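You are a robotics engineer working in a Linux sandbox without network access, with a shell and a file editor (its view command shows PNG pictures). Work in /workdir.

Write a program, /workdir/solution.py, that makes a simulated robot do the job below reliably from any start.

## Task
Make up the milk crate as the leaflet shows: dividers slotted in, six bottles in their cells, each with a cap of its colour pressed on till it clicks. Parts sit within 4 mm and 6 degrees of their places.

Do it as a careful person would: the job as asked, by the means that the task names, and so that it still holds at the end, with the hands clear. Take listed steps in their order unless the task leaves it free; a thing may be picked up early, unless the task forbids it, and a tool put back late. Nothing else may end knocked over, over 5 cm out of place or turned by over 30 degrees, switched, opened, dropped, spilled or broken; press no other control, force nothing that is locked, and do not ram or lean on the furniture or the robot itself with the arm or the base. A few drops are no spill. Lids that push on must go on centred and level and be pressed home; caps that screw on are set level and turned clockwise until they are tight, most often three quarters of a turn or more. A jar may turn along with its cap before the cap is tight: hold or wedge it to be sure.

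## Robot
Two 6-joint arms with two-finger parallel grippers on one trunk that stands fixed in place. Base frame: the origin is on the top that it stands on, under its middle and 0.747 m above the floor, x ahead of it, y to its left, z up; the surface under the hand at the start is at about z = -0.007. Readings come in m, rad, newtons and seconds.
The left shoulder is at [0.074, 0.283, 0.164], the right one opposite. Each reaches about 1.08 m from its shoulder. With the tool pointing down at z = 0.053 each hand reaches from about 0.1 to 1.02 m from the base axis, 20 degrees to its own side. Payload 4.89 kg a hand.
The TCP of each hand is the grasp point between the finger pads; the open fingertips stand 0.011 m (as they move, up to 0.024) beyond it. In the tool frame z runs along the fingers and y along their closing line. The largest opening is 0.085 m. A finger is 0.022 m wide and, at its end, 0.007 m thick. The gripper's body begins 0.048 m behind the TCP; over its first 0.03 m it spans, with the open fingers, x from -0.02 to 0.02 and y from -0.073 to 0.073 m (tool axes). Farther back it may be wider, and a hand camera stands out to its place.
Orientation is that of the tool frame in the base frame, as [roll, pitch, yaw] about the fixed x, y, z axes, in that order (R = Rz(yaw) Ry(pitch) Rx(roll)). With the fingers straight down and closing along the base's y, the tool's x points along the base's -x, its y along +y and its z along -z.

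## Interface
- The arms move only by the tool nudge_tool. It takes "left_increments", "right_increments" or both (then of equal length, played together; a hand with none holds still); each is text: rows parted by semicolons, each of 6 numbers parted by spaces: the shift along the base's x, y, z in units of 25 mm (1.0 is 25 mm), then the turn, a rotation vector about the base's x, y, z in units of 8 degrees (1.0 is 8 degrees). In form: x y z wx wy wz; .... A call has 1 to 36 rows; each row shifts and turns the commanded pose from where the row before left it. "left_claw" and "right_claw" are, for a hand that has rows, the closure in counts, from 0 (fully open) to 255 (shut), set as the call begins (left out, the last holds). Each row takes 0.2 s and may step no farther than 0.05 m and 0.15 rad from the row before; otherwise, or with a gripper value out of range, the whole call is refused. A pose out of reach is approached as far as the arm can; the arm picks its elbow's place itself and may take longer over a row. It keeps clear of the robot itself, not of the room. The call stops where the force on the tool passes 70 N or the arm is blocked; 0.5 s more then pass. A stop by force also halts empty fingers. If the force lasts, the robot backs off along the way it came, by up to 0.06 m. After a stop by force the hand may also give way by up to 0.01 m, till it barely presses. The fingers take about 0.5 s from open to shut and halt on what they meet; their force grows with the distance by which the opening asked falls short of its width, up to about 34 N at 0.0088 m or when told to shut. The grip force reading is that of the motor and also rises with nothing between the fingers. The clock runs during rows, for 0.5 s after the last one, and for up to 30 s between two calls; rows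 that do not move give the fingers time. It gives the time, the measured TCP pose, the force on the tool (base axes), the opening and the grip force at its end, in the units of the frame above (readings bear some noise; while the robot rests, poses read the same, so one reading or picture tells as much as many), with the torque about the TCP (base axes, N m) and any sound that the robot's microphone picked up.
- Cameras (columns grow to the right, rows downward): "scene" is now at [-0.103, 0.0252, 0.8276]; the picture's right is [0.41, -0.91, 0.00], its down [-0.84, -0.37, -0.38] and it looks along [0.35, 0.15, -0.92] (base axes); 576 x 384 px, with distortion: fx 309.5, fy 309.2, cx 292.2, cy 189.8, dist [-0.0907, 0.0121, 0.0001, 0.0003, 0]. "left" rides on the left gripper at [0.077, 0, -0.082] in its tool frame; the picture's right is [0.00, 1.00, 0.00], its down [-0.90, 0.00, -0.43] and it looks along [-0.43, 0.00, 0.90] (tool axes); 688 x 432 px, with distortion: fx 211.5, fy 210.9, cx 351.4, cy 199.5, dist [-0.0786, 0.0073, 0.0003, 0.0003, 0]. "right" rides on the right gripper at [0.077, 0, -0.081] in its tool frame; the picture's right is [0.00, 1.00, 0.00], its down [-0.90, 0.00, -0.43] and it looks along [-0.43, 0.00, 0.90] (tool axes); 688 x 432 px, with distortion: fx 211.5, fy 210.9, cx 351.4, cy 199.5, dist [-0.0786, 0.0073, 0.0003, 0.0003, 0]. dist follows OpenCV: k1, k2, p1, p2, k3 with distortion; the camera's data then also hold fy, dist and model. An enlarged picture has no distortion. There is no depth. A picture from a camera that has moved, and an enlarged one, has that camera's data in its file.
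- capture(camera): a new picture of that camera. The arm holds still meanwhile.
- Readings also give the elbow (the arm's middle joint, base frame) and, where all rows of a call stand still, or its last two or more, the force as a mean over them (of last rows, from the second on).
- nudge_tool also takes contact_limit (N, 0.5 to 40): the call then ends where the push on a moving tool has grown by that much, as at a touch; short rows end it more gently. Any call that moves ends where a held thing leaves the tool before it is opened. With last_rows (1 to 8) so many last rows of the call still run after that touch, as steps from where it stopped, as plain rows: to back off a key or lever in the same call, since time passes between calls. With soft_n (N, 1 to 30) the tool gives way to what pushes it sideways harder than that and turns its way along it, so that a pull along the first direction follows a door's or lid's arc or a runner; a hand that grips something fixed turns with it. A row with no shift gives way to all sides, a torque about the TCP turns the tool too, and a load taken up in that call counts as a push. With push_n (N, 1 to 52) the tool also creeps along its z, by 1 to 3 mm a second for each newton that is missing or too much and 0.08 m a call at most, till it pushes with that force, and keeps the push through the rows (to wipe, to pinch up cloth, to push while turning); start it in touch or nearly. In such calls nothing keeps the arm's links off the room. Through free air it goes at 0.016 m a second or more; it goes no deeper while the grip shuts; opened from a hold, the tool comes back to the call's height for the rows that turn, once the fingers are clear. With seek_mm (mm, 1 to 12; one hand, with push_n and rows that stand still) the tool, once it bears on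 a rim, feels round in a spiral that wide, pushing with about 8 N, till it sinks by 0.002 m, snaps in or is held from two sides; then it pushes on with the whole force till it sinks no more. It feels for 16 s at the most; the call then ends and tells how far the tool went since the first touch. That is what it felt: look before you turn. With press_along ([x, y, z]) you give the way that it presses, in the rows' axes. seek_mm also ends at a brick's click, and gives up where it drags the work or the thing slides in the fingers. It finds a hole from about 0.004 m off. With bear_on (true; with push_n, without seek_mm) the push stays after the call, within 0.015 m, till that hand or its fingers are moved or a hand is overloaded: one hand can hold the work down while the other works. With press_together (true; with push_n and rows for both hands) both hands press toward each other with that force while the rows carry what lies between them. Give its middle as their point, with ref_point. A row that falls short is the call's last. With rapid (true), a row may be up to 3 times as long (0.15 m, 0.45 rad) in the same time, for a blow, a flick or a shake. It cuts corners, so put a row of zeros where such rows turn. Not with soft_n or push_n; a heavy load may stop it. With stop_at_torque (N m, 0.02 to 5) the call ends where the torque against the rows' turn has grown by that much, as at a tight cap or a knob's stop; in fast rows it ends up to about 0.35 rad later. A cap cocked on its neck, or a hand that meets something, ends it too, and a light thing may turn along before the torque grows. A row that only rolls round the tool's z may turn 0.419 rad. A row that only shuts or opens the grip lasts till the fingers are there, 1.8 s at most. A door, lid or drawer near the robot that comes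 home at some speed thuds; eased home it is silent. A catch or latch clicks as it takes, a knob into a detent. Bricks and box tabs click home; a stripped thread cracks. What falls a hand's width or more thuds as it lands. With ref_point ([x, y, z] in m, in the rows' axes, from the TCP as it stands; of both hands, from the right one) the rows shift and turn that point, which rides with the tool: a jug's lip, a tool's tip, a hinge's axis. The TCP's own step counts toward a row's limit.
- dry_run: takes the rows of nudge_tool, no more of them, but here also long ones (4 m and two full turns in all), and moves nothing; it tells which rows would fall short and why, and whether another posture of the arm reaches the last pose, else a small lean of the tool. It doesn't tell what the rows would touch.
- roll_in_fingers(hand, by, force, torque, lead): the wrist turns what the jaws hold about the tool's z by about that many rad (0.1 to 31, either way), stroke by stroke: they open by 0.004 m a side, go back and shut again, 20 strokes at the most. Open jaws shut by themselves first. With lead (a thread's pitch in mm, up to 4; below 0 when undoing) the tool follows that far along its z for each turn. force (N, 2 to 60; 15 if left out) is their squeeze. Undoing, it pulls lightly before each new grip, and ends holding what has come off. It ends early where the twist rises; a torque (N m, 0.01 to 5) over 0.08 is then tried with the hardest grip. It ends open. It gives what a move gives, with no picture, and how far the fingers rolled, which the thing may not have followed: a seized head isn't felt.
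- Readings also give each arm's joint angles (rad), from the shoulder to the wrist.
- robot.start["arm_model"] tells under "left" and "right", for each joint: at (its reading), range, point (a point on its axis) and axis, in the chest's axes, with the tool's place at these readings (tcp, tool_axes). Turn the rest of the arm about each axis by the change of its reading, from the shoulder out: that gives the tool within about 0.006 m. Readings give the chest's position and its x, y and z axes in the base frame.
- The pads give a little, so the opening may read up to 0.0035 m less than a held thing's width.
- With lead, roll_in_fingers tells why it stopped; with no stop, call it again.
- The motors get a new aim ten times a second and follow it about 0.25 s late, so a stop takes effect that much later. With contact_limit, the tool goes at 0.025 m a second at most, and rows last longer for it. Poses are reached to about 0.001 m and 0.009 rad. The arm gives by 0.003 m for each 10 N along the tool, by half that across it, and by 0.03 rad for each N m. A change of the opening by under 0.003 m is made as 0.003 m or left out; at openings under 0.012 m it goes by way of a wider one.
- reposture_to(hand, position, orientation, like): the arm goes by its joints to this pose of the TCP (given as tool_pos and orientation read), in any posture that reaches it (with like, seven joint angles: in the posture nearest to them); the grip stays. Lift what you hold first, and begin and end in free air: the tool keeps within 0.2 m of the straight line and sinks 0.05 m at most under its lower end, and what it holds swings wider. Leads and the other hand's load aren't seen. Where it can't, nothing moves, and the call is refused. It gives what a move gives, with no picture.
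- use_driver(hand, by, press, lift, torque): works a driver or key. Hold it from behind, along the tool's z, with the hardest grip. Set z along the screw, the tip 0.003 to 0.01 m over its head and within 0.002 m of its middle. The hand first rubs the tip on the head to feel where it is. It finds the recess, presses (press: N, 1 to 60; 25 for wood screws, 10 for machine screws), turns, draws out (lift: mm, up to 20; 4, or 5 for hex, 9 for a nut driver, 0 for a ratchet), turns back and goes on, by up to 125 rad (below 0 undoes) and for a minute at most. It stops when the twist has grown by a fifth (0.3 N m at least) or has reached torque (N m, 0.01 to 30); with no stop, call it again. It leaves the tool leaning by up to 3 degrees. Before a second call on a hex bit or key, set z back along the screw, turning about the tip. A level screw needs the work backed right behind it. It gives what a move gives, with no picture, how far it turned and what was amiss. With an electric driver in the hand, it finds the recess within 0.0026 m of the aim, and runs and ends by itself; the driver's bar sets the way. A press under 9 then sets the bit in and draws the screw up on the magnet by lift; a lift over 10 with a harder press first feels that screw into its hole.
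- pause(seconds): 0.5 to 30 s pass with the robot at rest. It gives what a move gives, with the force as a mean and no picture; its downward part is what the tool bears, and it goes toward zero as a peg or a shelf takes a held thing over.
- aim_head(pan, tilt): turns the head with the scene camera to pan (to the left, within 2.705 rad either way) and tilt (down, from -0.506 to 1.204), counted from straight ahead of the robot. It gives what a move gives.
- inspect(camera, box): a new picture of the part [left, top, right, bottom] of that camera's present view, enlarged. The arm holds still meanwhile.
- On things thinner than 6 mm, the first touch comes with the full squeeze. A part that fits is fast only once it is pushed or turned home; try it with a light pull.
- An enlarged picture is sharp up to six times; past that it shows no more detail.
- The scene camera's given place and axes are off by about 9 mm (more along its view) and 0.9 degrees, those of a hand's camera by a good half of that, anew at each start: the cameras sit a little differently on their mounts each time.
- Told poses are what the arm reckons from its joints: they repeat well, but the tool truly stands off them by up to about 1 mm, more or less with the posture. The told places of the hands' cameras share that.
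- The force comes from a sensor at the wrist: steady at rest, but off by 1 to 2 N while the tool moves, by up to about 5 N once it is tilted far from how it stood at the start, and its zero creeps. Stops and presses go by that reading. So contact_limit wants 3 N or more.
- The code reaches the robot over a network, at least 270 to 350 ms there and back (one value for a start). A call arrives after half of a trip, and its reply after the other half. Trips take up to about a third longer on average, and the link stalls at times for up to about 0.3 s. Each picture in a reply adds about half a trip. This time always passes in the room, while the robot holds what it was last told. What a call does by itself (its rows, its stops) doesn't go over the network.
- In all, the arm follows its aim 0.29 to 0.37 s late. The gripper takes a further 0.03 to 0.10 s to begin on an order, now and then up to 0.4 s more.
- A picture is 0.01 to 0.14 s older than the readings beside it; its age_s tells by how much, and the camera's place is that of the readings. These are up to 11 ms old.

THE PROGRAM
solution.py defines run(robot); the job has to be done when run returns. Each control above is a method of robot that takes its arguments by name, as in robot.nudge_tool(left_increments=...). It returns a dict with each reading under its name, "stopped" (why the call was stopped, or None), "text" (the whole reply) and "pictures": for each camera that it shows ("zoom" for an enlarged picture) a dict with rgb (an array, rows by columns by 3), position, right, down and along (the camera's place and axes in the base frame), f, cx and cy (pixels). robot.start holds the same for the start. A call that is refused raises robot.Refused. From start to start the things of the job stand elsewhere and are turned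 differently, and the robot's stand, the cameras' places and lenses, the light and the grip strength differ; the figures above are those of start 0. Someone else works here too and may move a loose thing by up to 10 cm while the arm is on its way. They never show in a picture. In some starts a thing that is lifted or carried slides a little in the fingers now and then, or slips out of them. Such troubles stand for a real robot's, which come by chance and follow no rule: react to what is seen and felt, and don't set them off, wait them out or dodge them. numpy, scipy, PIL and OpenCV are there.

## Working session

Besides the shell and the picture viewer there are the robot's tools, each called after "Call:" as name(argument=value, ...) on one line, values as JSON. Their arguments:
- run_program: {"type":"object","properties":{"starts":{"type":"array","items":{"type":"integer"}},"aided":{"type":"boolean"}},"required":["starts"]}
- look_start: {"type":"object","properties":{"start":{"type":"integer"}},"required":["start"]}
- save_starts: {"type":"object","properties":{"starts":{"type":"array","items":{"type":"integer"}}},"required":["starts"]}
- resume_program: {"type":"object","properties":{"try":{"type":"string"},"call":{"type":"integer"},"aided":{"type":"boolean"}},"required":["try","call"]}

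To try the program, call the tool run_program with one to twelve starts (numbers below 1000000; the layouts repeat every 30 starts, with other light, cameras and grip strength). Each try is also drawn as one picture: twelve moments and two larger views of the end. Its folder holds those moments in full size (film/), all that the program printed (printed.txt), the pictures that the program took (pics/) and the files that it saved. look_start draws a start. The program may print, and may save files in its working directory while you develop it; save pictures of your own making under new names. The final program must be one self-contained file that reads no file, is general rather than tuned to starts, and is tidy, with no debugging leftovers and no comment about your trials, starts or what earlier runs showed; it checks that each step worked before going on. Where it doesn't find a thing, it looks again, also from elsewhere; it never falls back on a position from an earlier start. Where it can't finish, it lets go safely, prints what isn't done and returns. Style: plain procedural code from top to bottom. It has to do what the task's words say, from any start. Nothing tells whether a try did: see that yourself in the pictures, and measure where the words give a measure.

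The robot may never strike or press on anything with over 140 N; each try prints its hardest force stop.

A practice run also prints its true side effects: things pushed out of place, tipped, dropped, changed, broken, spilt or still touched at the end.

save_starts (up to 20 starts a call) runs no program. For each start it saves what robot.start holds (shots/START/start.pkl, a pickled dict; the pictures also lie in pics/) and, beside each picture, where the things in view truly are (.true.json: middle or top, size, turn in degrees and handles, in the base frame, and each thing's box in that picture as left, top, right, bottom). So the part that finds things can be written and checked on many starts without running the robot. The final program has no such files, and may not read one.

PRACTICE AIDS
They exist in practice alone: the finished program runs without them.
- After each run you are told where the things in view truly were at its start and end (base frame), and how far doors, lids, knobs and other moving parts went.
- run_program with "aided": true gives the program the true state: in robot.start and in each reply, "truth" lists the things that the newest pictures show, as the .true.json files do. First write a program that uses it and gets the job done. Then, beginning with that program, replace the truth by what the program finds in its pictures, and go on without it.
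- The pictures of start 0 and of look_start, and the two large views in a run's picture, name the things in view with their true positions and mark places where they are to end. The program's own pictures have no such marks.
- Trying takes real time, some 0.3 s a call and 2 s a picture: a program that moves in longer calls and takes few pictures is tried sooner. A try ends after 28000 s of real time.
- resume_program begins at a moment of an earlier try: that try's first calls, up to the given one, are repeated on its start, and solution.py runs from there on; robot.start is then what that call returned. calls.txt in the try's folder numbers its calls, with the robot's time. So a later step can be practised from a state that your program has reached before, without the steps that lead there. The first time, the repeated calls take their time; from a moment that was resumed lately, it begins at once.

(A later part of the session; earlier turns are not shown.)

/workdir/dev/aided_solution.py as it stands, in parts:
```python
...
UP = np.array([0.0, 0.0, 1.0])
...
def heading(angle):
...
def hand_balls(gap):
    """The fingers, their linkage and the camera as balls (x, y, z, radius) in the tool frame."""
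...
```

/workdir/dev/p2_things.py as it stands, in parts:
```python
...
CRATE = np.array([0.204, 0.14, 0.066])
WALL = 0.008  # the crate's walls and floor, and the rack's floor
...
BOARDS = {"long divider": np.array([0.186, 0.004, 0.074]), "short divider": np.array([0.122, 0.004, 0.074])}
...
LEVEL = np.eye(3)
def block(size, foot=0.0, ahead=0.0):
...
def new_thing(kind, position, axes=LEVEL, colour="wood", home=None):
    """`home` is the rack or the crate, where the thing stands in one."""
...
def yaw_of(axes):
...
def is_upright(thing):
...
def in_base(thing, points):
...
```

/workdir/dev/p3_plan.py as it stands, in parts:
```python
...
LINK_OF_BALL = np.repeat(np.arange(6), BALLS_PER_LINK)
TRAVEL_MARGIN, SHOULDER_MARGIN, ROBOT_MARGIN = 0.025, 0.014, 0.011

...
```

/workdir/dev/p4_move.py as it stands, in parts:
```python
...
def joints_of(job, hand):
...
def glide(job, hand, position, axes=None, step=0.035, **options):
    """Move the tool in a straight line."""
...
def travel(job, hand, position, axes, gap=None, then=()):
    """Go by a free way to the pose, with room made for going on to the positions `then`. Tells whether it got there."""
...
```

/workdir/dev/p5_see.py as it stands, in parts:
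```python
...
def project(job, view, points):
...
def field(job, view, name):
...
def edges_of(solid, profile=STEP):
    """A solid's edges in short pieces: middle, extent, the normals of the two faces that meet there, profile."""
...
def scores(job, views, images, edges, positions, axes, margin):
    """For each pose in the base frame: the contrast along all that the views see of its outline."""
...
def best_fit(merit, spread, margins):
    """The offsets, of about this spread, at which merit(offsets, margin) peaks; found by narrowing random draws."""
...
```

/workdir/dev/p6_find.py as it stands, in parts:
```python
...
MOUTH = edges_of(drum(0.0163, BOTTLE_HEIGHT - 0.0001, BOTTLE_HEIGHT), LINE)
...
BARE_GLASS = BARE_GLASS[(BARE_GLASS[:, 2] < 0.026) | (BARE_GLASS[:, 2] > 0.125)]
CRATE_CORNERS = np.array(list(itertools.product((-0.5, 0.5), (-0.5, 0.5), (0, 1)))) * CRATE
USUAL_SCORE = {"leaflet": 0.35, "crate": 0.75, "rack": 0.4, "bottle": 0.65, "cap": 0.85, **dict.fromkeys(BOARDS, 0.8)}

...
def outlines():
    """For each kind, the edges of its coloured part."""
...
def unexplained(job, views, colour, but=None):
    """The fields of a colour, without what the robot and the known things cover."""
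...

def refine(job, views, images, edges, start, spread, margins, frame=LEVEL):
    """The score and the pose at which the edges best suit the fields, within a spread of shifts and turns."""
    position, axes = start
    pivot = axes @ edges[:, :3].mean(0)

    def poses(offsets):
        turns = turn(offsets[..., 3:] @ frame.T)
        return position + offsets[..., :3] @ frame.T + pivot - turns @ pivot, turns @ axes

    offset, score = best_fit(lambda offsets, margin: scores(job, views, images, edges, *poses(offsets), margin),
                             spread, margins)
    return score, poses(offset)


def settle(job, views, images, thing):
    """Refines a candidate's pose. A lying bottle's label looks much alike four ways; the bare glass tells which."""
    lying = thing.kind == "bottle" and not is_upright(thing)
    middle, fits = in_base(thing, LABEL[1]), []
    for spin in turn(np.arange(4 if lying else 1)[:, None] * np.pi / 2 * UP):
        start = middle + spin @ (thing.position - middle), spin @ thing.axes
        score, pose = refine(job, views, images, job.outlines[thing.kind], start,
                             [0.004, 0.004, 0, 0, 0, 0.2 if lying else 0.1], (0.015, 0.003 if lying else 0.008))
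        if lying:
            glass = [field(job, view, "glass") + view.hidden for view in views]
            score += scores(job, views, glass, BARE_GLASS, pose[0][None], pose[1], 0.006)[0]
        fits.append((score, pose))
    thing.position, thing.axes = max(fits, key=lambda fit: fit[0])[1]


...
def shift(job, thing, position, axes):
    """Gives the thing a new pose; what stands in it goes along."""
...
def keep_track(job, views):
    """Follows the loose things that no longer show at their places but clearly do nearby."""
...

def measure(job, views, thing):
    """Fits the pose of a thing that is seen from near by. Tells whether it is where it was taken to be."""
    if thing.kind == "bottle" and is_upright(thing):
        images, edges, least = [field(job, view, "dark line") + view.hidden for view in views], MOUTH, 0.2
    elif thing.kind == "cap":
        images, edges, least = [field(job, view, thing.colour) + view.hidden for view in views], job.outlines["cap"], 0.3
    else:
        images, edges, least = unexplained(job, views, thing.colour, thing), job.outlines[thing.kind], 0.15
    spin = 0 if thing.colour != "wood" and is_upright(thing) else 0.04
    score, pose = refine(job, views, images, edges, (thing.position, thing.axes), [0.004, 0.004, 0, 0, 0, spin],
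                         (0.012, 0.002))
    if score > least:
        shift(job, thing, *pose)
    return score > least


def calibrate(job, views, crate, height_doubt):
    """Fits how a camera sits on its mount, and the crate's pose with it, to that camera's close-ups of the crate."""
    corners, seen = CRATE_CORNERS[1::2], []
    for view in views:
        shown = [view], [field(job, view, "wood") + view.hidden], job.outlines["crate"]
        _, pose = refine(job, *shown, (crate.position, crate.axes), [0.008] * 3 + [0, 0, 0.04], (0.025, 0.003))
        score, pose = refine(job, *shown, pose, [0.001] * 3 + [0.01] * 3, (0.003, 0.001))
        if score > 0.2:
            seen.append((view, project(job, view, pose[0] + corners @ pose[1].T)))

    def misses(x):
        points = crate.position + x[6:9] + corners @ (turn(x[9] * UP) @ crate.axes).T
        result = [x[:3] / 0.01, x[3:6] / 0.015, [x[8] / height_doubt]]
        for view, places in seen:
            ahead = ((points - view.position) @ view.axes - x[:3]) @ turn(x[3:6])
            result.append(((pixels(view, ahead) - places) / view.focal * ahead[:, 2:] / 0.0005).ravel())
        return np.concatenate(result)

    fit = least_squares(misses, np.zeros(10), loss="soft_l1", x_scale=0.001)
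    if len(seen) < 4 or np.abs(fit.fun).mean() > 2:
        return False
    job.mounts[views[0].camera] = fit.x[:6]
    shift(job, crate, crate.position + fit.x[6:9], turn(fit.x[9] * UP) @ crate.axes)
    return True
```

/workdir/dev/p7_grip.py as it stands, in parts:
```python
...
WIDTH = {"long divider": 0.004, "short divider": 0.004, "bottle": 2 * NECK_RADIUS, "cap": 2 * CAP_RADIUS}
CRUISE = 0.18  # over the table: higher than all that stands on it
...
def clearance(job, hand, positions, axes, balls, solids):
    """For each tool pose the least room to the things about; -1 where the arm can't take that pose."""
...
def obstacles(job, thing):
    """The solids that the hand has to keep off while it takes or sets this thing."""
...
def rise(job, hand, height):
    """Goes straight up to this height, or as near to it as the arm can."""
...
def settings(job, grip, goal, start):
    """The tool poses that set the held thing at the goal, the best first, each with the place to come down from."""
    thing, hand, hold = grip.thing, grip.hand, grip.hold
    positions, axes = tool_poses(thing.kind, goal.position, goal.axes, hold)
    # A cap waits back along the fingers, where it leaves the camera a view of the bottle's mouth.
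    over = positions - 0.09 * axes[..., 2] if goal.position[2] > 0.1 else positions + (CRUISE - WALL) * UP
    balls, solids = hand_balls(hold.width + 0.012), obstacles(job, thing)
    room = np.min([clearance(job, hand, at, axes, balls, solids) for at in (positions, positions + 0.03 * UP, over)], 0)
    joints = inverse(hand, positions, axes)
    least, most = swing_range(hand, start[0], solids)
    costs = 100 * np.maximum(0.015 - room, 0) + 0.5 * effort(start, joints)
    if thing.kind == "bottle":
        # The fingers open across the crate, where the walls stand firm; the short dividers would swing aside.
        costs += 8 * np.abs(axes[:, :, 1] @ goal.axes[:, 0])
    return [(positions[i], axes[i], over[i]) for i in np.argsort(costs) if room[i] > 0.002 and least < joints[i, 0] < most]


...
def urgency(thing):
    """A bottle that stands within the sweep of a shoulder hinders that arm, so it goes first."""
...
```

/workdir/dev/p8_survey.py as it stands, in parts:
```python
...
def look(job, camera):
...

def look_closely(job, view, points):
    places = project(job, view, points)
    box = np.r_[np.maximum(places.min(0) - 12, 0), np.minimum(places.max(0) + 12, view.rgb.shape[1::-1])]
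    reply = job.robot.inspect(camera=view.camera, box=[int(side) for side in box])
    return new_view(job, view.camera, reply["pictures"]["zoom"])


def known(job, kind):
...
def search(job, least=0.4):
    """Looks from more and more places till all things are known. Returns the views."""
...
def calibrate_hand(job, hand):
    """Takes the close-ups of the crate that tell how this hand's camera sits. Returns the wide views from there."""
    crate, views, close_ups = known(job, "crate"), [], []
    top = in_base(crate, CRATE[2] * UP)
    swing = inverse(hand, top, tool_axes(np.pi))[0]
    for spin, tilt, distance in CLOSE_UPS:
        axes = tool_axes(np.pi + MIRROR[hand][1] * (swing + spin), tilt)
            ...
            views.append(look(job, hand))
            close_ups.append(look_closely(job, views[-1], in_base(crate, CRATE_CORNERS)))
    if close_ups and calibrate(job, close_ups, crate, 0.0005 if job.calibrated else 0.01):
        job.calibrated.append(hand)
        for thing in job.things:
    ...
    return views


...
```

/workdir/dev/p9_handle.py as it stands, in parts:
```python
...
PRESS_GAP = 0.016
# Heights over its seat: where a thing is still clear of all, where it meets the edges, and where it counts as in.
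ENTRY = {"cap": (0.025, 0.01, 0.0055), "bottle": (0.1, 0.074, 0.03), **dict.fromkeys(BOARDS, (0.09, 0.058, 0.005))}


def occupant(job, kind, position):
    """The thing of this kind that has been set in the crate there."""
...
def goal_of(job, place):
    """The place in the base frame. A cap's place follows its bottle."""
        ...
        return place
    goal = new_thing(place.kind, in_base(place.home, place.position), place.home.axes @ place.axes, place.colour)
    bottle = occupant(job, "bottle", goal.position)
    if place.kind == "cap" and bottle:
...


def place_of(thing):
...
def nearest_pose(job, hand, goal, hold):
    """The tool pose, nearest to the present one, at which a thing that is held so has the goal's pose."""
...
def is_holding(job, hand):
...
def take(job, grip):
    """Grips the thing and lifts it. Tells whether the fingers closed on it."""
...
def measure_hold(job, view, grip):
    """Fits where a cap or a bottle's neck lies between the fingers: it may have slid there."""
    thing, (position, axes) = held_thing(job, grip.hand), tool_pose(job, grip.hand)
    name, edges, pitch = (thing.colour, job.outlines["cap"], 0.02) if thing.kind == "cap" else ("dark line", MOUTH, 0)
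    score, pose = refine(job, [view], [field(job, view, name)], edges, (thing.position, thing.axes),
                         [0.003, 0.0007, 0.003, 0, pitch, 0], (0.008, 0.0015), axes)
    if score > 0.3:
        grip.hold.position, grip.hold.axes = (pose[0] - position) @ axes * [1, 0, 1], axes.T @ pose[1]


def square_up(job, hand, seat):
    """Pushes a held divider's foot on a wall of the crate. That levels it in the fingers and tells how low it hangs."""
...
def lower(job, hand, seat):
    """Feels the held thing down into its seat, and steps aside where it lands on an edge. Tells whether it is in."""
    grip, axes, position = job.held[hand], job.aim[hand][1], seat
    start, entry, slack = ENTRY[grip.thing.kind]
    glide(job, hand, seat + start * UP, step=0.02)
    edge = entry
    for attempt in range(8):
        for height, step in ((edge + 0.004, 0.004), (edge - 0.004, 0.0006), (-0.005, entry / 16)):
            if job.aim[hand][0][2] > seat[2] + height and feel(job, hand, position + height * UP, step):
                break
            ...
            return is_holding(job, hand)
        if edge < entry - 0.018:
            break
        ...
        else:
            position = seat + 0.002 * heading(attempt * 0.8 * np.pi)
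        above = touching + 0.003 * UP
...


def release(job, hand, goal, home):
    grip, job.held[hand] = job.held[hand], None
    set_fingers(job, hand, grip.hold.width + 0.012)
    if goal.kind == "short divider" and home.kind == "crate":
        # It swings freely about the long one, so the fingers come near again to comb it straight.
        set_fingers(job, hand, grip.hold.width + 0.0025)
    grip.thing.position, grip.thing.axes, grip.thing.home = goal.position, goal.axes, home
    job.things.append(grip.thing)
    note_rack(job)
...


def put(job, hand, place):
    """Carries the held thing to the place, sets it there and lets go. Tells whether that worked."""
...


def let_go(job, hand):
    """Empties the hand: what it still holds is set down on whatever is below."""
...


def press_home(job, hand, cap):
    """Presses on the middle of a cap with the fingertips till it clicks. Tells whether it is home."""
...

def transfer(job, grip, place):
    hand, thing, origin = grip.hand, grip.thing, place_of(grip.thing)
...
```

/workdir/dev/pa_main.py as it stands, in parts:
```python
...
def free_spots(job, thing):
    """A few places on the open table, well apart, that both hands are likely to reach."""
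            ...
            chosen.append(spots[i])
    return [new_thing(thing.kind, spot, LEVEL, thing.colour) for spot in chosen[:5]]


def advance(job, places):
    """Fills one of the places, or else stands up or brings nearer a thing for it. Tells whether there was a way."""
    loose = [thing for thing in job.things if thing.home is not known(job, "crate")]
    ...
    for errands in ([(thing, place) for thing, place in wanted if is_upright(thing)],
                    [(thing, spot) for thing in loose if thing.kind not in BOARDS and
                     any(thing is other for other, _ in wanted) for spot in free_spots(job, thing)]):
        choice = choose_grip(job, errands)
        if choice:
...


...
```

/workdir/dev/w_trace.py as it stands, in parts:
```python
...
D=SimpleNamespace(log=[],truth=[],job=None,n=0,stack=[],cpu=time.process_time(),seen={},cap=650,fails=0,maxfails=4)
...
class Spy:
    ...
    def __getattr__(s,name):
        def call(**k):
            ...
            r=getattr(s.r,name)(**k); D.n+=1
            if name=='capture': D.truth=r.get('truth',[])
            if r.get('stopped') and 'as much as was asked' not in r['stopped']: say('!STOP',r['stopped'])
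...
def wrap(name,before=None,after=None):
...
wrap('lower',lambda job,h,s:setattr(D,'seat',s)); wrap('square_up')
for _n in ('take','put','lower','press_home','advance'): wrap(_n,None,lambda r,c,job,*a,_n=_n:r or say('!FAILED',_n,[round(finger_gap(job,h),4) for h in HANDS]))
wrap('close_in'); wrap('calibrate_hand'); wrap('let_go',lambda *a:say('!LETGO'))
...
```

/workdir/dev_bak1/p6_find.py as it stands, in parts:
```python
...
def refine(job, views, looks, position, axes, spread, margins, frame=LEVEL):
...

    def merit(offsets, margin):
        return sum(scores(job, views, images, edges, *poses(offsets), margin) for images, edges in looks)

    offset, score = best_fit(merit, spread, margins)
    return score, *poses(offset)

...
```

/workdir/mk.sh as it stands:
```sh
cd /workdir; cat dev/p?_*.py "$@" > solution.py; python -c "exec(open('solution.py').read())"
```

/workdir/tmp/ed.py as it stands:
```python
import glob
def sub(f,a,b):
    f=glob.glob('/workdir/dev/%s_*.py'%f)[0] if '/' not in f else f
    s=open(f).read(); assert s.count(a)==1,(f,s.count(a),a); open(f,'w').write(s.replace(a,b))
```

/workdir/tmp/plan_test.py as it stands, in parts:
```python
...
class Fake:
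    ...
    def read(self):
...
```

```bash
cd /workdir && cp -r dev dev_bak2 && cat > tmp/e2.py <<'E'
import sys; sys.path.insert(0,'tmp')
from ed import sub
sub('p3','0.025, 0.014, 0.011','0.025, 0.006, 0.011')
sub('p6','''def refine(job, views, images, edges, start, spread, margins, frame=LEVEL):
    """The score and the pose at which the edges best suit the fields, within a spread of shifts and turns."""
    position, axes = start
    pivot = axes @ edges[:, :3].mean(0)
''','''def refine(job, cues, start, spread, margins, frame=LEVEL):
    """The score and the pose that best suit the cues (views, fields, edges), within a spread of shifts and turns."""
    position, axes = start
    pivot = axes @ cues[0][2][:, :3].mean(0)
''')
sub('p6','''    offset, score = best_fit(lambda offsets, margin: scores(job, views, images, edges, *poses(offsets), margin),
                             spread, margins)
''','''    def merit(offsets, margin):
        return sum(scores(job, *cue, *poses(offsets), margin) for cue in cues)

    offset, score = best_fit(merit, spread, margins)
''')
sub('p6','refine(job, views, images, job.outlines[thing.kind], start,','refine(job, [(views, images, job.outlines[thing.kind])], start,')
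sub('p6','''        shown = [view], [field(job, view, "wood") + view.hidden], job.outlines["crate"]
        _, pose = refine(job, *shown, (crate''','''        cues = [([view], [field(job, view, "wood") + view.hidden], job.outlines["crate"])]
        _, pose = refine(job, cues, (crate''')
sub('p6','refine(job, *shown, pose,','refine(job, cues, pose,')
s=open('dev/p6_find.py').read(); a=s.index('def measure('); b=s.index('def calibrate(')
s=s[:a]+'''def landmark(job, thing):
    """The field and the edges that best tell a thing's pose from near by."""
    if thing.kind == "bottle" and is_upright(thing):
        return "dark line", MOUTH
    if thing.kind in BOARDS and thing.home:
        length, thickness, height = BOARDS[thing.kind]
        return "light wood", edges_of(block([length, thickness, 0.0001], height))
    return thing.colour, job.outlines[thing.kind]


def measure(job, views, thing):
    """Fits the pose of a thing that is seen from near by. Tells whether it is where it was taken to be."""
    name, edges = landmark(job, thing)
    images = unexplained(job, views, name, thing) if name == "wood" else [field(job, view, name) for view in views]
    spin = 0 if thing.colour != "wood" and is_upright(thing) else 0.1 if thing.kind in BOARDS else 0.04
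    score, pose = refine(job, [(views, images, edges)], (thing.position, thing.axes), [0.004, 0.004, 0, 0, 0, spin],
                         (0.006 if name == "light wood" else 0.012, 0.002))
    found = score > {"rack": 0.12, "crate": 0.15, "cap": 0.3}.get(thing.kind, 0.2)
    if found:
        shift(job, thing, *pose)
    return found


'''+s[b:]
open('dev/p6_find.py','w').write(s)
sub('p8','''def look_closely(job, view, points):
    places = project(job, view, points)
    box = np.r_[np.maximum(places.min(0) - 12, 0), np.minimum(places.max(0) + 12, view.rgb.shape[1::-1])]
''','''def look_closely(job, view, things):
    """An enlarged view of the part where these things show."""
    places = project(job, view, np.concatenate([in_base(thing, landmark(job, thing)[1][:, :3]) for thing in things]))
    places = np.clip(places, 14, np.subtract(view.rgb.shape[1::-1], 14))
    box = np.r_[places.min(0) - 14, places.max(0) + 14]
''')
sub('p8','look_closely(job, views[-1], in_base(crate, CRATE_CORNERS))','look_closely(job, views[-1], [crate])')
sub('p6','CRATE_CORNERS = np.array(list(itertools.product((-0.5, 0.5), (-0.5, 0.5), (0, 1)))) * CRATE\n','')
sub('p6','corners, seen = CRATE_CORNERS[1::2], []','corners, seen = CRATE * [(x, y, 1) for x in (-0.5, 0.5) for y in (-0.5, 0.5)], []')
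sub('p7','''    # A cap waits back along the fingers, where it leaves the camera a view of the bottle's mouth.
    over = positions - 0.09 * axes[..., 2] if goal.position[2] > 0.1 else positions + (CRUISE - WALL) * UP
    balls, solids = hand_balls(hold.width + 0.012), obstacles(job, thing)
    room = np.min([clearance(job, hand, at, axes, balls, solids) for at in (positions, positions + 0.03 * UP, over)], 0)
''','''    over = positions + (CRUISE - WALL if goal.home else 0.1) * UP
    if goal.home and thing.kind == "cap":
        over = positions - 0.09 * axes[..., 2]  # back along the fingers it leaves the camera a view of the mouth
    balls, solids = hand_balls(hold.width + 0.012), obstacles(job, thing)
    room = np.min([clearance(job, hand, at, axes, balls, solids)
                   for at in (positions + 0.03 * UP, *np.linspace(positions, over, 4))], 0)
''')
sub('p9','''    goal = new_thing(place.kind, in_base(place.home, place.position), place.home.axes @ place.axes, place.colour)
''','''    home = place.home
    goal = new_thing(place.kind, in_base(home, place.position), home.axes @ place.axes, place.colour, home)
''')
sub('p9','''# Heights over its seat: where a thing is still clear of all, where it meets the edges, and where it counts as in.
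ENTRY = {"cap": (0.025, 0.01, 0.0055), "bottle": (0.1, 0.074, 0.03), **dict.fromkeys(BOARDS, (0.09, 0.058, 0.005))}
''','''# Heights over its seat at which a thing meets the first and the last edge, and under which it counts as in.
ENTRY = {"cap": (0.01, 0.01, 0.0055), "bottle": (0.074, 0.058, 0.015), **dict.fromkeys(BOARDS, (0.058, 0.058, 0.005))}
''')
sub('p9','''    start, entry, slack = ENTRY[grip.thing.kind]
    glide(job, hand, seat + start * UP, step=0.02)
    edge = entry
    for attempt in range(8):
        for height, step in ((edge + 0.004, 0.004), (edge - 0.004, 0.0006), (-0.005, entry / 16)):
''','''    edge, last_edge, slack = ENTRY[grip.thing.kind]
    if not glide(job, hand, seat + (0.025 if grip.thing.kind == "cap" else 0.095) * UP, step=0.02):
        return False
    for attempt in range(8):
        past = min(edge, last_edge) - 0.004
        for height, step in ((edge + 0.004, 0.004), (past, (edge + 0.004 - past) / 14), (-0.005, last_edge / 16)):
''')
sub('p9','if edge < entry - 0.018:','if edge < last_edge - 0.018:')
sub('p9','position = seat + 0.002 * heading(attempt * 0.8 * np.pi)','position = seat + (0.002 + 0.0003 * attempt) * heading(yaw_of(axes) + attempt * 0.8 * np.pi)')
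sub('p9','''    name, edges, pitch = (thing.colour, job.outlines["cap"], 0.02) if thing.kind == "cap" else ("dark line", MOUTH, 0)
    score, pose = refine(job, [view], [field(job, view, name)], edges, (thing.position, thing.axes),
                         [0.003, 0.0007, 0.003, 0, pitch, 0], (0.008, 0.0015), axes)
''','''    marks = dict([landmark(job, thing), (thing.colour, job.outlines[thing.kind])])
    score, pose = refine(job, [([view], [field(job, view, name)], edges) for name, edges in marks.items()],
                         (thing.position, thing.axes), [0.003, 0.0007, 0.003, 0, 0.025, 0], (0.008, 0.0015), axes)
''')
s=open('dev/p9_handle.py').read(); a=s.index('def put('); b=s.index('def let_go(')
s=s[:a]+'''def sight(job, hand, goal):
    """Looks at the held thing and at what it goes into or onto. Tells whether that was found."""
    grip, view = job.held[hand], look(job, hand)
    keep_track(job, [view])
    support = goal.kind == "cap" and occupant(job, "bottle", goal.position) or goal.home
    view = look_closely(job, view, [grip.thing, support or goal])
    if grip.hold.width in (WIDTH["bottle"], WIDTH["cap"]):
        measure_hold(job, view, grip)
    return not support or measure(job, [view], support)


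def put(job, hand, place):
    """Carries the held thing to the place, sets it there and lets go. Tells whether that worked."""
    grip = job.held[hand]
    for _ in range(3):
        goal = goal_of(job, place)
        if not any(is_holding(job, hand) and travel(job, hand, over, axes, then=[position])
                   for position, axes, over in settings(job, grip, goal, joints_of(job, hand))[:8]):
            return False
        if not sight(job, hand, goal):
            search(job)
        elif np.linalg.norm(goal_of(job, place).position - goal.position) < 0.015:
            goal, height = goal_of(job, place), job.aim[hand][0][2]
            position, axes = nearest_pose(job, hand, goal, grip.hold)
            if not glide(job, hand, np.r_[position[:2], height], axes):
                return False
            if place.kind in BOARDS and place.home.kind == "crate":
                position = square_up(job, hand, position)
            if lower(job, hand, position):
                release(job, hand, goal)
                return True
            rise(job, hand, height)
    return False


'''+s[b:]
a=s.index('def transfer(')
s=s[:a]+'''def sits_well(job, hand, thing, place):
    """Looks whether a divider or a bottle that was let go in the crate has stayed at its place."""
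    views = [look_closely(job, look(job, hand), [thing, place.home])]
    measure(job, views, place.home)
    measure(job, views, thing)
    now = place_of(thing)
    off = (now.position - place.position) @ place.axes * [thing.kind == "bottle", 1, 0]
    return np.linalg.norm(off) < 0.0045 and abs(yaw_of(place.axes.T @ now.axes)) < 0.07


def transfer(job, grip, place):
    hand, thing, origin = grip.hand, grip.thing, place_of(grip.thing)
    if not take(job, grip):
        return
    if put(job, hand, place):
        if place.home and not (press_home(job, hand, thing) if thing.kind == "cap" else sits_well(job, hand, thing, place)):
            thing.home = None
    elif not any(put(job, hand, spot) for spot in free_spots(job, thing)[:2] + [origin]):
        let_go(job, hand)
        search(job)


'''
s=s.replace('def release(job, hand, goal, home):','def release(job, hand, goal):').replace('and home.kind == "crate"','and goal.home.kind == "crate"').replace('goal.position, goal.axes, home\n','goal.position, goal.axes, goal.home\n')
open('dev/p9_handle.py','w').write(s)
sub('pa','''    return [new_thing(thing.kind, spot, LEVEL, thing.colour) for spot in chosen[:5]]''','''    return [new_thing(thing.kind, spot, LEVEL, thing.colour) for spot in chosen[:5] if thing.kind not in BOARDS]''')
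sub('pa','''    """Fills one of the places, or else stands up or brings nearer a thing for it. Tells whether there was a way."""''','''    """Fills one of the places. Else it stands up or brings nearer a thing for it, or moves a bottle that hinders an arm."""''')
sub('pa','''                    [(thing, spot) for thing in loose if thing.kind not in BOARDS and
                     any(thing is other for other, _ in wanted) for spot in free_spots(job, thing)]):
''','''                    [(thing, spot) for thing in loose if any(thing is other for other, _ in wanted)
                     for spot in free_spots(job, thing)],
                    [(thing, spot) for thing in loose if urgency(thing) for spot in free_spots(job, thing)]):
''')
sub('dev/w_trace.py',"for _n in ('take','put',","wrap('sight')\nfor _n in ('sits_well','take','put',")
sub('dev/w_trace.py',"if name=='capture': D.truth","if name=='capture' or name=='inspect' and 0: D.truth")
E
python tmp/e2.py && sh mk.sh dev/w_trace.py; grep -h 'top 15' runs/027_*/printed.txt | awk '{print $NF}' | sort -n | sed -n '1p;$p'; grep -h -e '---' runs/027_*/printed.txt | awk '{print $5,$8}' | sort | uniq -c
```

```text
154.1
155.3
      2 bottle -0.3
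      2 bottle -1.0
      1 bottle -1.25
     53 bottle 0
      1 bottle 0.3
      2 bottle 0.6
      2 cap -0.25
      1 cap -0.5
      1 cap -0.75
     49 cap 0
     33 divider 0.0
```

```bash
cd /workdir && cat > tmp/e3.py <<'E'
import sys; sys.path.insert(0,'tmp')
from ed import sub
sub('p2','''    """`home` is the rack or the crate, where the thing stands in one."""
    return SimpleNamespace(kind=kind, colour=colour, position=np.array(position, float), axes=axes, home=home)
''','''    """`home` is the rack or the crate, where the thing stands in one. It is `done` once checked at its place."""
    return SimpleNamespace(kind=kind, colour=colour, position=np.array(position, float), axes=axes, home=home,
                           done=False)
''')
sub('p9','thing.kind == kind and thing.home is known(job, "crate") and','thing.kind == kind and thing.done and')
sub('p9','''            if thing.home is None:
''','''            if thing.home is None or thing.kind == "cap":
''')
sub('p9','''        if place.home and not (press_home(job, hand, thing) if thing.kind == "cap" else sits_well(job, hand, thing, place)):
            thing.home = None
''','''        if place.home:
            thing.done = press_home(job, hand, thing) if thing.kind == "cap" else sits_well(job, hand, thing, place)
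''')
sub('pa','if thing.home is not known(job, "crate")]','if not thing.done]')
E
python tmp/e3.py && sh mk.sh dev/w_trace.py; cat > tmp/bang.sh <<'E'
# usage: sh tmp/bang.sh RUN : troubles of each start
for d in runs/$1_start*; do echo == $d; grep '!\|Not done\|made up\|ASIDE' $d/printed.txt | grep -v 'left the tool' | sed 's/  */ /g' | cut -c1-${2:-110} | head -${3:-14}; done
E
```

```text
(no output)
```

Call:
run_program(starts=[182,184,186,191,195,187], aided=true)

```text
start 182: the program ran to its end; ended at 359 s after 184 calls; force stops 0; side effects: none; picture: runs/028_start182/film.png
truly, at the start (base frame, m): milk crate middle [0.256, -0.138, 0.032], turned -52.0 degrees; long divider middle [0.529, -0.305, 0.044], turned -94.0 degrees; short divider middle [0.44, -0.299, 0.044], turned -94.0 degrees; short divider middle [0.484, -0.302, 0.044], turned -94.0 degrees; whole milk bottle middle [-0.059, 0.251, 0.072], turned -131.0 degrees; whole milk bottle middle [0.102, -0.172, 0.072], turned -162.0 degrees; semi-skimmed milk bottle middle [0.213, 0.22, 0.072], turned 127.0 degrees; semi-skimmed milk bottle middle [0.057, 0.105, 0.072], turned -144.0 degrees; skimmed milk bottle middle [-0.088, -0.046, 0.072], turned 60.0 degrees; skimmed milk bottle middle [0.247, 0.112, 0.072], turned -117.0 degrees; green bottle cap middle [0.404, -0.099, 0.006], turned 45.0 degrees; green bottle cap middle [0.393, -0.46, 0.006], turned 30.0 degrees; red bottle cap middle [0.372, -0.007, 0.006], turned 67.0 degrees; red bottle cap middle [0.314, -0.35, 0.006], turned 129.0 degrees; leaflet middle [0.607, 0.453, 0.131], turned 125.0 degrees; leaflet middle [0.533, 0.037, 0.131], turned -54.0 degrees
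truly, at the end (base frame, m): milk crate middle [0.256, -0.138, 0.032], turned -52.0 degrees; long divider middle [0.256, -0.138, 0.044], turned -52.0 degrees; short divider middle [0.44, -0.29, 0.044], turned -95.0 degrees; short divider middle [0.276, -0.163, 0.044], turned -142.0 degrees; whole milk bottle middle [0.379, 0.201, 0.072], turned 123.0 degrees; whole milk bottle middle [0.102, -0.172, 0.072], turned -162.0 degrees; semi-skimmed milk bottle middle [0.213, 0.22, 0.072], turned 127.0 degrees; semi-skimmed milk bottle middle [0.057, 0.105, 0.072], turned -144.0 degrees; skimmed milk bottle middle [-0.088, -0.046, 0.072], turned 60.0 degrees; skimmed milk bottle middle [0.247, 0.112, 0.072], turned -117.0 degrees; blue bottle cap middle [0.146, -0.313, 0.006], turned 132.0 degrees; blue bottle cap middle [0.222, -0.389, 0.006], turned -156.0 degrees; green bottle cap middle [0.404, -0.099, 0.006], turned 45.0 degrees; green bottle cap middle [0.393, -0.46, 0.006], turned 30.0 degrees; red bottle cap middle [0.372, -0.007, 0.006], turned 67.0 degrees; red bottle cap middle [0.314, -0.35, 0.006], turned 129.0 degrees

start 184: the program ran to its end; ended at 930 s after 454 calls; force stops 0; side effects: none; picture: runs/028_start184/film.png
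truly, at the start (base frame, m): milk crate middle [0.263, 0.161, 0.026], turned -174.0 degrees; long divider middle [0.399, -0.111, 0.038], turned -60.0 degrees; short divider middle [0.32, -0.155, 0.038], turned -60.0 degrees; short divider middle [0.36, -0.133, 0.038], turned -60.0 degrees; whole milk bottle middle [0.427, 0.414, 0.066], turned 95.0 degrees; whole milk bottle middle [0.233, 0.306, 0.066], turned -99.0 degrees; semi-skimmed milk bottle middle [0.078, 0.165, 0.066], turned 24.0 degrees; semi-skimmed milk bottle middle [0.228, 0.438, 0.066], turned 13.0 degrees; skimmed milk bottle middle [-0.179, 0.379, 0.02], turned 107.0 degrees; blue bottle cap middle [0.184, -0.203, 0.0], turned -104.0 degrees; blue bottle cap middle [0.289, 0.036, 0.0], turned 67.0 degrees; green bottle cap middle [0.382, 0.04, 0.0], turned 104.0 degrees; green bottle cap middle [0.27, -0.312, 0.0], turned 148.0 degrees; red bottle cap middle [0.209, -0.049, 0.0], turned -12.0 degrees; red bottle cap middle [0.094, -0.061, 0.0], turned 31.0 degrees; leaflet middle [0.555, 0.106, 0.126], turned -84.0 degrees
truly, at the end (base frame, m): milk crate middle [0.263, 0.162, 0.026], turned -174.0 degrees; long divider middle [0.264, 0.162, 0.038], turned 6.0 degrees; short divider middle [0.232, 0.158, 0.038], turned -84.0 degrees; short divider middle [0.295, 0.165, 0.038], turned -84.0 degrees; whole milk bottle middle [0.203, 0.121, 0.074], turned 60.0 degrees; whole milk bottle middle [0.196, 0.186, 0.074], turned -104.0 degrees; semi-skimmed milk bottle middle [0.266, 0.129, 0.074], turned 41.0 degrees; semi-skimmed milk bottle middle [0.26, 0.193, 0.074], turned 111.0 degrees; skimmed milk bottle middle [0.324, 0.2, 0.074], turned 9.0 degrees; skimmed milk bottle middle [0.332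, 0.137, 0.074], turned 51.0 degrees; blue bottle cap middle [0.196, 0.186, 0.144], turned -69.0 degrees; blue bottle cap middle [0.203, 0.121, 0.144], turned 41.0 degrees; green bottle cap middle [0.26, 0.193, 0.144], turned 103.0 degrees; green bottle cap middle [0.266, 0.129, 0.144], turned -168.0 degrees; red bottle cap middle [0.324, 0.2, 0.144], turned 7.0 degrees; red bottle cap middle [0.332, 0.137, 0.144], turned 20.0 degrees

start 186: the program ran to its end; ended at 927 s after 467 calls; force stops 0; side effects: none; picture: runs/028_start186/film.png
truly, at the start (base frame, m): milk crate middle [0.239, -0.082, 0.023], turned -23.0 degrees; long divider middle [0.482, -0.294, 0.035], turned -79.0 degrees; short divider middle [0.394, -0.312, 0.035], turned -79.0 degrees; short divider middle [0.438, -0.303, 0.035], turned -79.0 degrees; whole milk bottle middle [0.228, 0.309, 0.018], turned 111.0 degrees; whole milk bottle middle [0.414, 0.041, 0.063], turned 42.0 degrees; semi-skimmed milk bottle middle [0.324, 0.209, 0.063], turned -117.0 degrees; semi-skimmed milk bottle middle [0.445, 0.237, 0.063], turned -93.0 degrees; skimmed milk bottle middle [0.118, 0.077, 0.063], turned -75.0 degrees; skimmed milk bottle middle [0.244, 0.088, 0.063], turned -137.0 degrees; blue bottle cap middle [0.304, -0.285, -0.003], turned 50.0 degrees; blue bottle cap middle [0.219, -0.269, -0.003], turned 89.0 degrees; green bottle cap middle [0.148, -0.277, -0.003], turned 17.0 degrees; green bottle cap middle [0.424, -0.121, -0.003], turned 43.0 degrees; red bottle cap middle [0.178, -0.459, -0.003], turned -176.0 degrees; red bottle cap middle [0.32, -0.389, -0.003], turned 80.0 degrees
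truly, at the end (base frame, m): milk crate middle [0.24, -0.081, 0.023], turned -23.0 degrees; long divider middle [0.24, -0.082, 0.035], turned -23.0 degrees; short divider middle [0.21, -0.069, 0.035], turned -114.0 degrees; short divider middle [0.269, -0.095, 0.035], turned -114.0 degrees; whole milk bottle middle [0.167, -0.085, 0.071], turned 133.0 degrees; whole milk bottle middle [0.192, -0.028, 0.071], turned 41.0 degrees; semi-skimmed milk bottle middle [0.228, -0.112, 0.071], turned -159.0 degrees; semi-skimmed milk bottle middle [0.252, -0.053, 0.071], turned 160.0 degrees; skimmed milk bottle middle [0.31, -0.078, 0.071], turned -179.0 degrees; skimmed milk bottle middle [0.285, -0.136, 0.071], turned -143.0 degrees; blue bottle cap middle [0.167, -0.085, 0.14], turned 30.0 degrees; blue bottle cap middle [0.192, -0.028, 0.14], turned 108.0 degrees; green bottle cap middle [0.228, -0.112, 0.14], turned 8.0 degrees; green bottle cap middle [0.252, -0.053, 0.14], turned 39.0 degrees; red bottle cap middle [0.285, -0.136, 0.14], turned 115.0 degrees; red bottle cap middle [0.31, -0.078, 0.14], turned 130.0 degrees

start 191: the program ran to its end; ended at 803 s after 434 calls; force stops 0; side effects: none; picture: runs/028_start191/film.png
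truly, at the start (base frame, m): milk crate middle [0.319, -0.023, 0.026], turned -69.0 degrees; long divider middle [0.434, -0.265, 0.038], turned -104.0 degrees; short divider middle [0.347, -0.243, 0.038], turned -104.0 degrees; short divider middle [0.39, -0.254, 0.038], turned -104.0 degrees; whole milk bottle middle [0.421, 0.173, 0.066], turned -111.0 degrees; whole milk bottle middle [0.438, 0.284, 0.066], turned 174.0 degrees; semi-skimmed milk bottle middle [0.248, 0.189, 0.066], turned -54.0 degrees; semi-skimmed milk bottle middle [0.215, 0.315, 0.066], turned -27.0 degrees; skimmed milk bottle middle [0.1, 0.035, 0.066], turned 111.0 degrees; skimmed milk bottle middle [0.051, 0.119, 0.066], turned 64.0 degrees; blue bottle cap middle [0.167, -0.063, 0.0], turned 36.0 degrees; blue bottle cap middle [0.471, -0.099, 0.0], turned -115.0 degrees; green bottle cap middle [0.229, -0.196, 0.0], turned 132.0 degrees; green bottle cap middle [0.268, -0.298, 0.0], turned 115.0 degrees; red bottle cap middle [0.303, -0.442, 0.0], turned 57.0 degrees; red bottle cap middle [0.459, 0.012, 0.0], turned 80.0 degrees
truly, at the end (base frame, m): milk crate middle [0.319, -0.023, 0.026], turned -69.0 degrees; long divider middle [0.319, -0.023, 0.038], turned -68.0 degrees; short divider middle [0.307, 0.007, 0.038], turned 22.0 degrees; short divider middle [0.331, -0.053, 0.038], turned -158.0 degrees; whole milk bottle middle [0.325, 0.049, 0.074], turned -132.0 degrees; whole milk bottle middle [0.266, 0.025, 0.074], turned 138.0 degrees; semi-skimmed milk bottle middle [0.29, -0.033, 0.074], turned -82.0 degrees; semi-skimmed milk bottle middle [0.349, -0.01, 0.074], turned 40.0 degrees; skimmed milk bottle middle [0.372, -0.071, 0.074], turned 145.0 degrees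; skimmed milk bottle middle [0.313, -0.095, 0.074], turned 83.0 degrees; blue bottle cap middle [0.325, 0.049, 0.143], turned 73.0 degrees; blue bottle cap middle [0.266, 0.025, 0.143], turned -148.0 degrees; green bottle cap middle [0.349, -0.01, 0.143], turned 124.0 degrees; green bottle cap middle [0.29, -0.033, 0.143], turned 120.0 degrees; red bottle cap middle [0.313, -0.095, 0.143], turned 76.0 degrees; red bottle cap middle [0.372, -0.071, 0.143], turned 68.0 degrees

start 195: the program ran to its end; ended at 887 s after 456 calls; force stops 0; side effects: none; picture: runs/028_start195/film.png
truly, at the start (base frame, m): milk crate middle [0.328, 0.096, 0.031], turned -48.0 degrees; long divider middle [0.461, -0.131, 0.043], turned -76.0 degrees; short divider middle [0.374, -0.153, 0.043], turned -76.0 degrees; short divider middle [0.418, -0.142, 0.043], turned -76.0 degrees; whole milk bottle middle [0.147, 0.094, 0.071], turned -52.0 degrees; whole milk bottle middle [0.327, 0.326, 0.071], turned -167.0 degrees; semi-skimmed milk bottle middle [0.211, 0.439, 0.071], turned 133.0 degrees; semi-skimmed milk bottle middle [0.189, 0.331, 0.071], turned -12.0 degrees; skimmed milk bottle middle [-0.107, 0.15, 0.025], turned 120.0 degrees; skimmed milk bottle middle [0.309, 0.443, 0.071], turned -114.0 degrees; blue bottle cap middle [0.285, -0.102, 0.005], turned 62.0 degrees; blue bottle cap middle [0.216, -0.223, 0.005], turned -137.0 degrees; green bottle cap middle [0.312, -0.221, 0.005], turned -66.0 degrees; green bottle cap middle [0.125, -0.147, 0.005], turned -126.0 degrees; red bottle cap middle [0.109, -0.028, 0.005], turned 11.0 degrees; red bottle cap middle [0.333, -0.317, 0.005], turned -137.0 degrees
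truly, at the end (base frame, m): milk crate middle [0.328, 0.096, 0.031], turned -48.0 degrees; long divider middle [0.328, 0.095, 0.043], turned -47.0 degrees; short divider middle [0.306, 0.119, 0.043], turned 42.0 degrees; short divider middle [0.349, 0.072, 0.043], turned -137.0 degrees; whole milk bottle middle [0.307, 0.165, 0.079], turned -74.0 degrees; whole milk bottle middle [0.261, 0.119, 0.079], turned -170.0 degrees; semi-skimmed milk bottle middle [0.301, 0.074, 0.079], turned -8.0 degrees; semi-skimmed milk bottle middle [0.35, 0.116, 0.079], turned -119.0 degrees; skimmed milk bottle middle [0.346, 0.025, 0.079], turned -138.0 degrees; skimmed milk bottle middle [0.395, 0.07, 0.079], turned -117.0 degrees; blue bottle cap middle [0.307, 0.165, 0.148], turned 88.0 degrees; blue bottle cap middle [0.261, 0.119, 0.148], turned -68.0 degrees; green bottle cap middle [0.35, 0.116, 0.148], turned -26.0 degrees; green bottle cap middle [0.301, 0.074, 0.148], turned -126.0 degrees; red bottle cap middle [0.346, 0.025, 0.148], turned 23.0 degrees; red bottle cap middle [0.395, 0.07, 0.148], turned -89.0 degrees

start 187: the program ran to its end; ended at 833 s after 430 calls; force stops 0; side effects: none; picture: runs/028_start187/film.png
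truly, at the start (base frame, m): milk crate middle [0.246, -0.028, 0.024], turned -170.0 degrees; long divider middle [0.463, -0.289, 0.036], turned -96.0 degrees; short divider middle [0.373, -0.279, 0.036], turned -96.0 degrees; short divider middle [0.418, -0.284, 0.036], turned -96.0 degrees; whole milk bottle middle [0.324, 0.175, 0.064], turned 95.0 degrees; whole milk bottle middle [0.122, 0.106, 0.064], turned 128.0 degrees; semi-skimmed milk bottle middle [0.255, 0.263, 0.064], turned -105.0 degrees; semi-skimmed milk bottle middle [0.435, 0.1, 0.064], turned 154.0 degrees; skimmed milk bottle middle [0.437, -0.057, 0.064], turned -113.0 degrees; skimmed milk bottle middle [0.13, 0.219, 0.064], turned -45.0 degrees; blue bottle cap middle [0.379, -0.442, -0.002], turned 94.0 degrees; blue bottle cap middle [0.182, -0.485, -0.002], turned -80.0 degrees; green bottle cap middle [0.289, -0.467, -0.002], turned -174.0 degrees; green bottle cap middle [0.4, -0.143, -0.002], turned 115.0 degrees; red bottle cap middle [0.279, -0.265, -0.002], turned 167.0 degrees; red bottle cap middle [0.322, -0.15, -0.002], turned -172.0 degrees
truly, at the end (base frame, m): milk crate middle [0.246, -0.029, 0.024], turned -169.0 degrees; long divider middle [0.247, -0.029, 0.036], turned 11.0 degrees; short divider middle [0.279, -0.024, 0.036], turned -79.0 degrees; short divider middle [0.215, -0.036, 0.036], turned -80.0 degrees; whole milk bottle middle [0.302, 0.015, 0.072], turned 94.0 degrees; whole milk bottle middle [0.315, -0.051, 0.072], turned 108.0 degrees; semi-skimmed milk bottle middle [0.239, 0.002, 0.072], turned -127.0 degrees; semi-skimmed milk bottle middle [0.251, -0.061, 0.072], turned 154.0 degrees; skimmed milk bottle middle [0.176, -0.01, 0.072],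 turned -107.0 degrees; skimmed milk bottle middle [0.189, -0.072, 0.072], turned -157.0 degrees; blue bottle cap middle [0.315, -0.051, 0.141], turned 164.0 degrees; blue bottle cap middle [0.302, 0.015, 0.141], turned 157.0 degrees; green bottle cap middle [0.239, 0.002, 0.141], turned 152.0 degrees; green bottle cap middle [0.251, -0.061, 0.141], turned 113.0 degrees; red bottle cap middle [0.176, -0.01, 0.141], turned -138.0 degrees; red bottle cap middle [0.189, -0.072, 0.141], turned 168.0 degrees
```

```bash
cd /workdir; sh tmp/bang.sh 028 130 24; ls runs/027_start183/film; python -c "
from PIL import Image
im=Image.open('runs/027_start183/film.png'); print(im.size)"
```

```text
== runs/028_start182
 149.6 #72 !FAILED put [0.0853, 0.0]
 149.6 #72 !FAILED put [0.0853, 0.0]
 149.6 #72 !LETGO
 152.7 #74 !SEARCH ['short divider']
 227.2 #115 --- blue bottle right tilt 0 [-0.058 0.248 0.001] -> [0.38 0.2 0.001] ASIDE cpu 41
 304.3 #155 !FAILED advance [0.0853, 0.0484]
 304.3 #155 !SEARCH []
 334.0 #170 !FAILED advance [0.0853, 0.0853]
 334.0 #170 !SEARCH []
 358.8 #184 !FAILED advance [0.0853, 0.0853]
 358.8 #184 !SEARCH []
 358.8 #184 !CAPPED
== runs/028_start184
 130.6 #56 !MOVED red bottle [-0.161 0.386 0.022] [-0.199 0.351 0.022] lying err -34.8 -42.2 2.2 tilt 91
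 378.4 #181 !FAILED take [0.0584, 0.048]
 497.8 #247 --- red bottle left tilt -1.25 [-0.161 0.388 0.022] -> [ 0.44 0.32 -0.006] ASIDE cpu 71
 520.3 #249 !MOVED red bottle [-0.199 0.351 0.022] [-0.16 0.384 0.022] lying err -0.2 -0.8 2.2 tilt 91
 520.3 #249 !FAILED take [0.078, 0.048]
 520.3 #249 --- red bottle left tilt -1.0 [-0.109 0.399 0.022] -> [ 0.44 0.32 -0.006] ASIDE cpu 74
The crate is made up.
== runs/028_start186
 481.3 #245 --- blue bottle left tilt -1.0 [0.161 0.282 0.019] -> [ 0.36 0.06 -0.009] ASIDE cpu 55
 695.1 #353 !FAILED take [0.066, 0.0485]
 697.6 #355 !MOVED green cap [ 0.148 -0.277 -0.002] [ 0.163 -0.34 -0.002] err 0.8 -2.0 0.9
 697.6 #355 !FAILED take [0.066, 0.0485]
The crate is made up.
== runs/028_start187
The crate is made up.
== runs/028_start191
The crate is made up.
== runs/028_start195
 400.1 #204 !FAILED take [0.058, 0.0484]
 484.9 #249 --- red bottle left tilt -1.25 [-0.043 0.184 0.026] -> [ 0.38 0.3 -0.002] ASIDE cpu 65
The crate is made up.
00_0s.png
01_22s.png
02_79s.png
03_120s.png
04_153s.png
05_192s.png
06_254s.png
07_317s.png
08_395s.png
09_493s.png
10_642s.png
11_775s.png
(1280, 1000)
```

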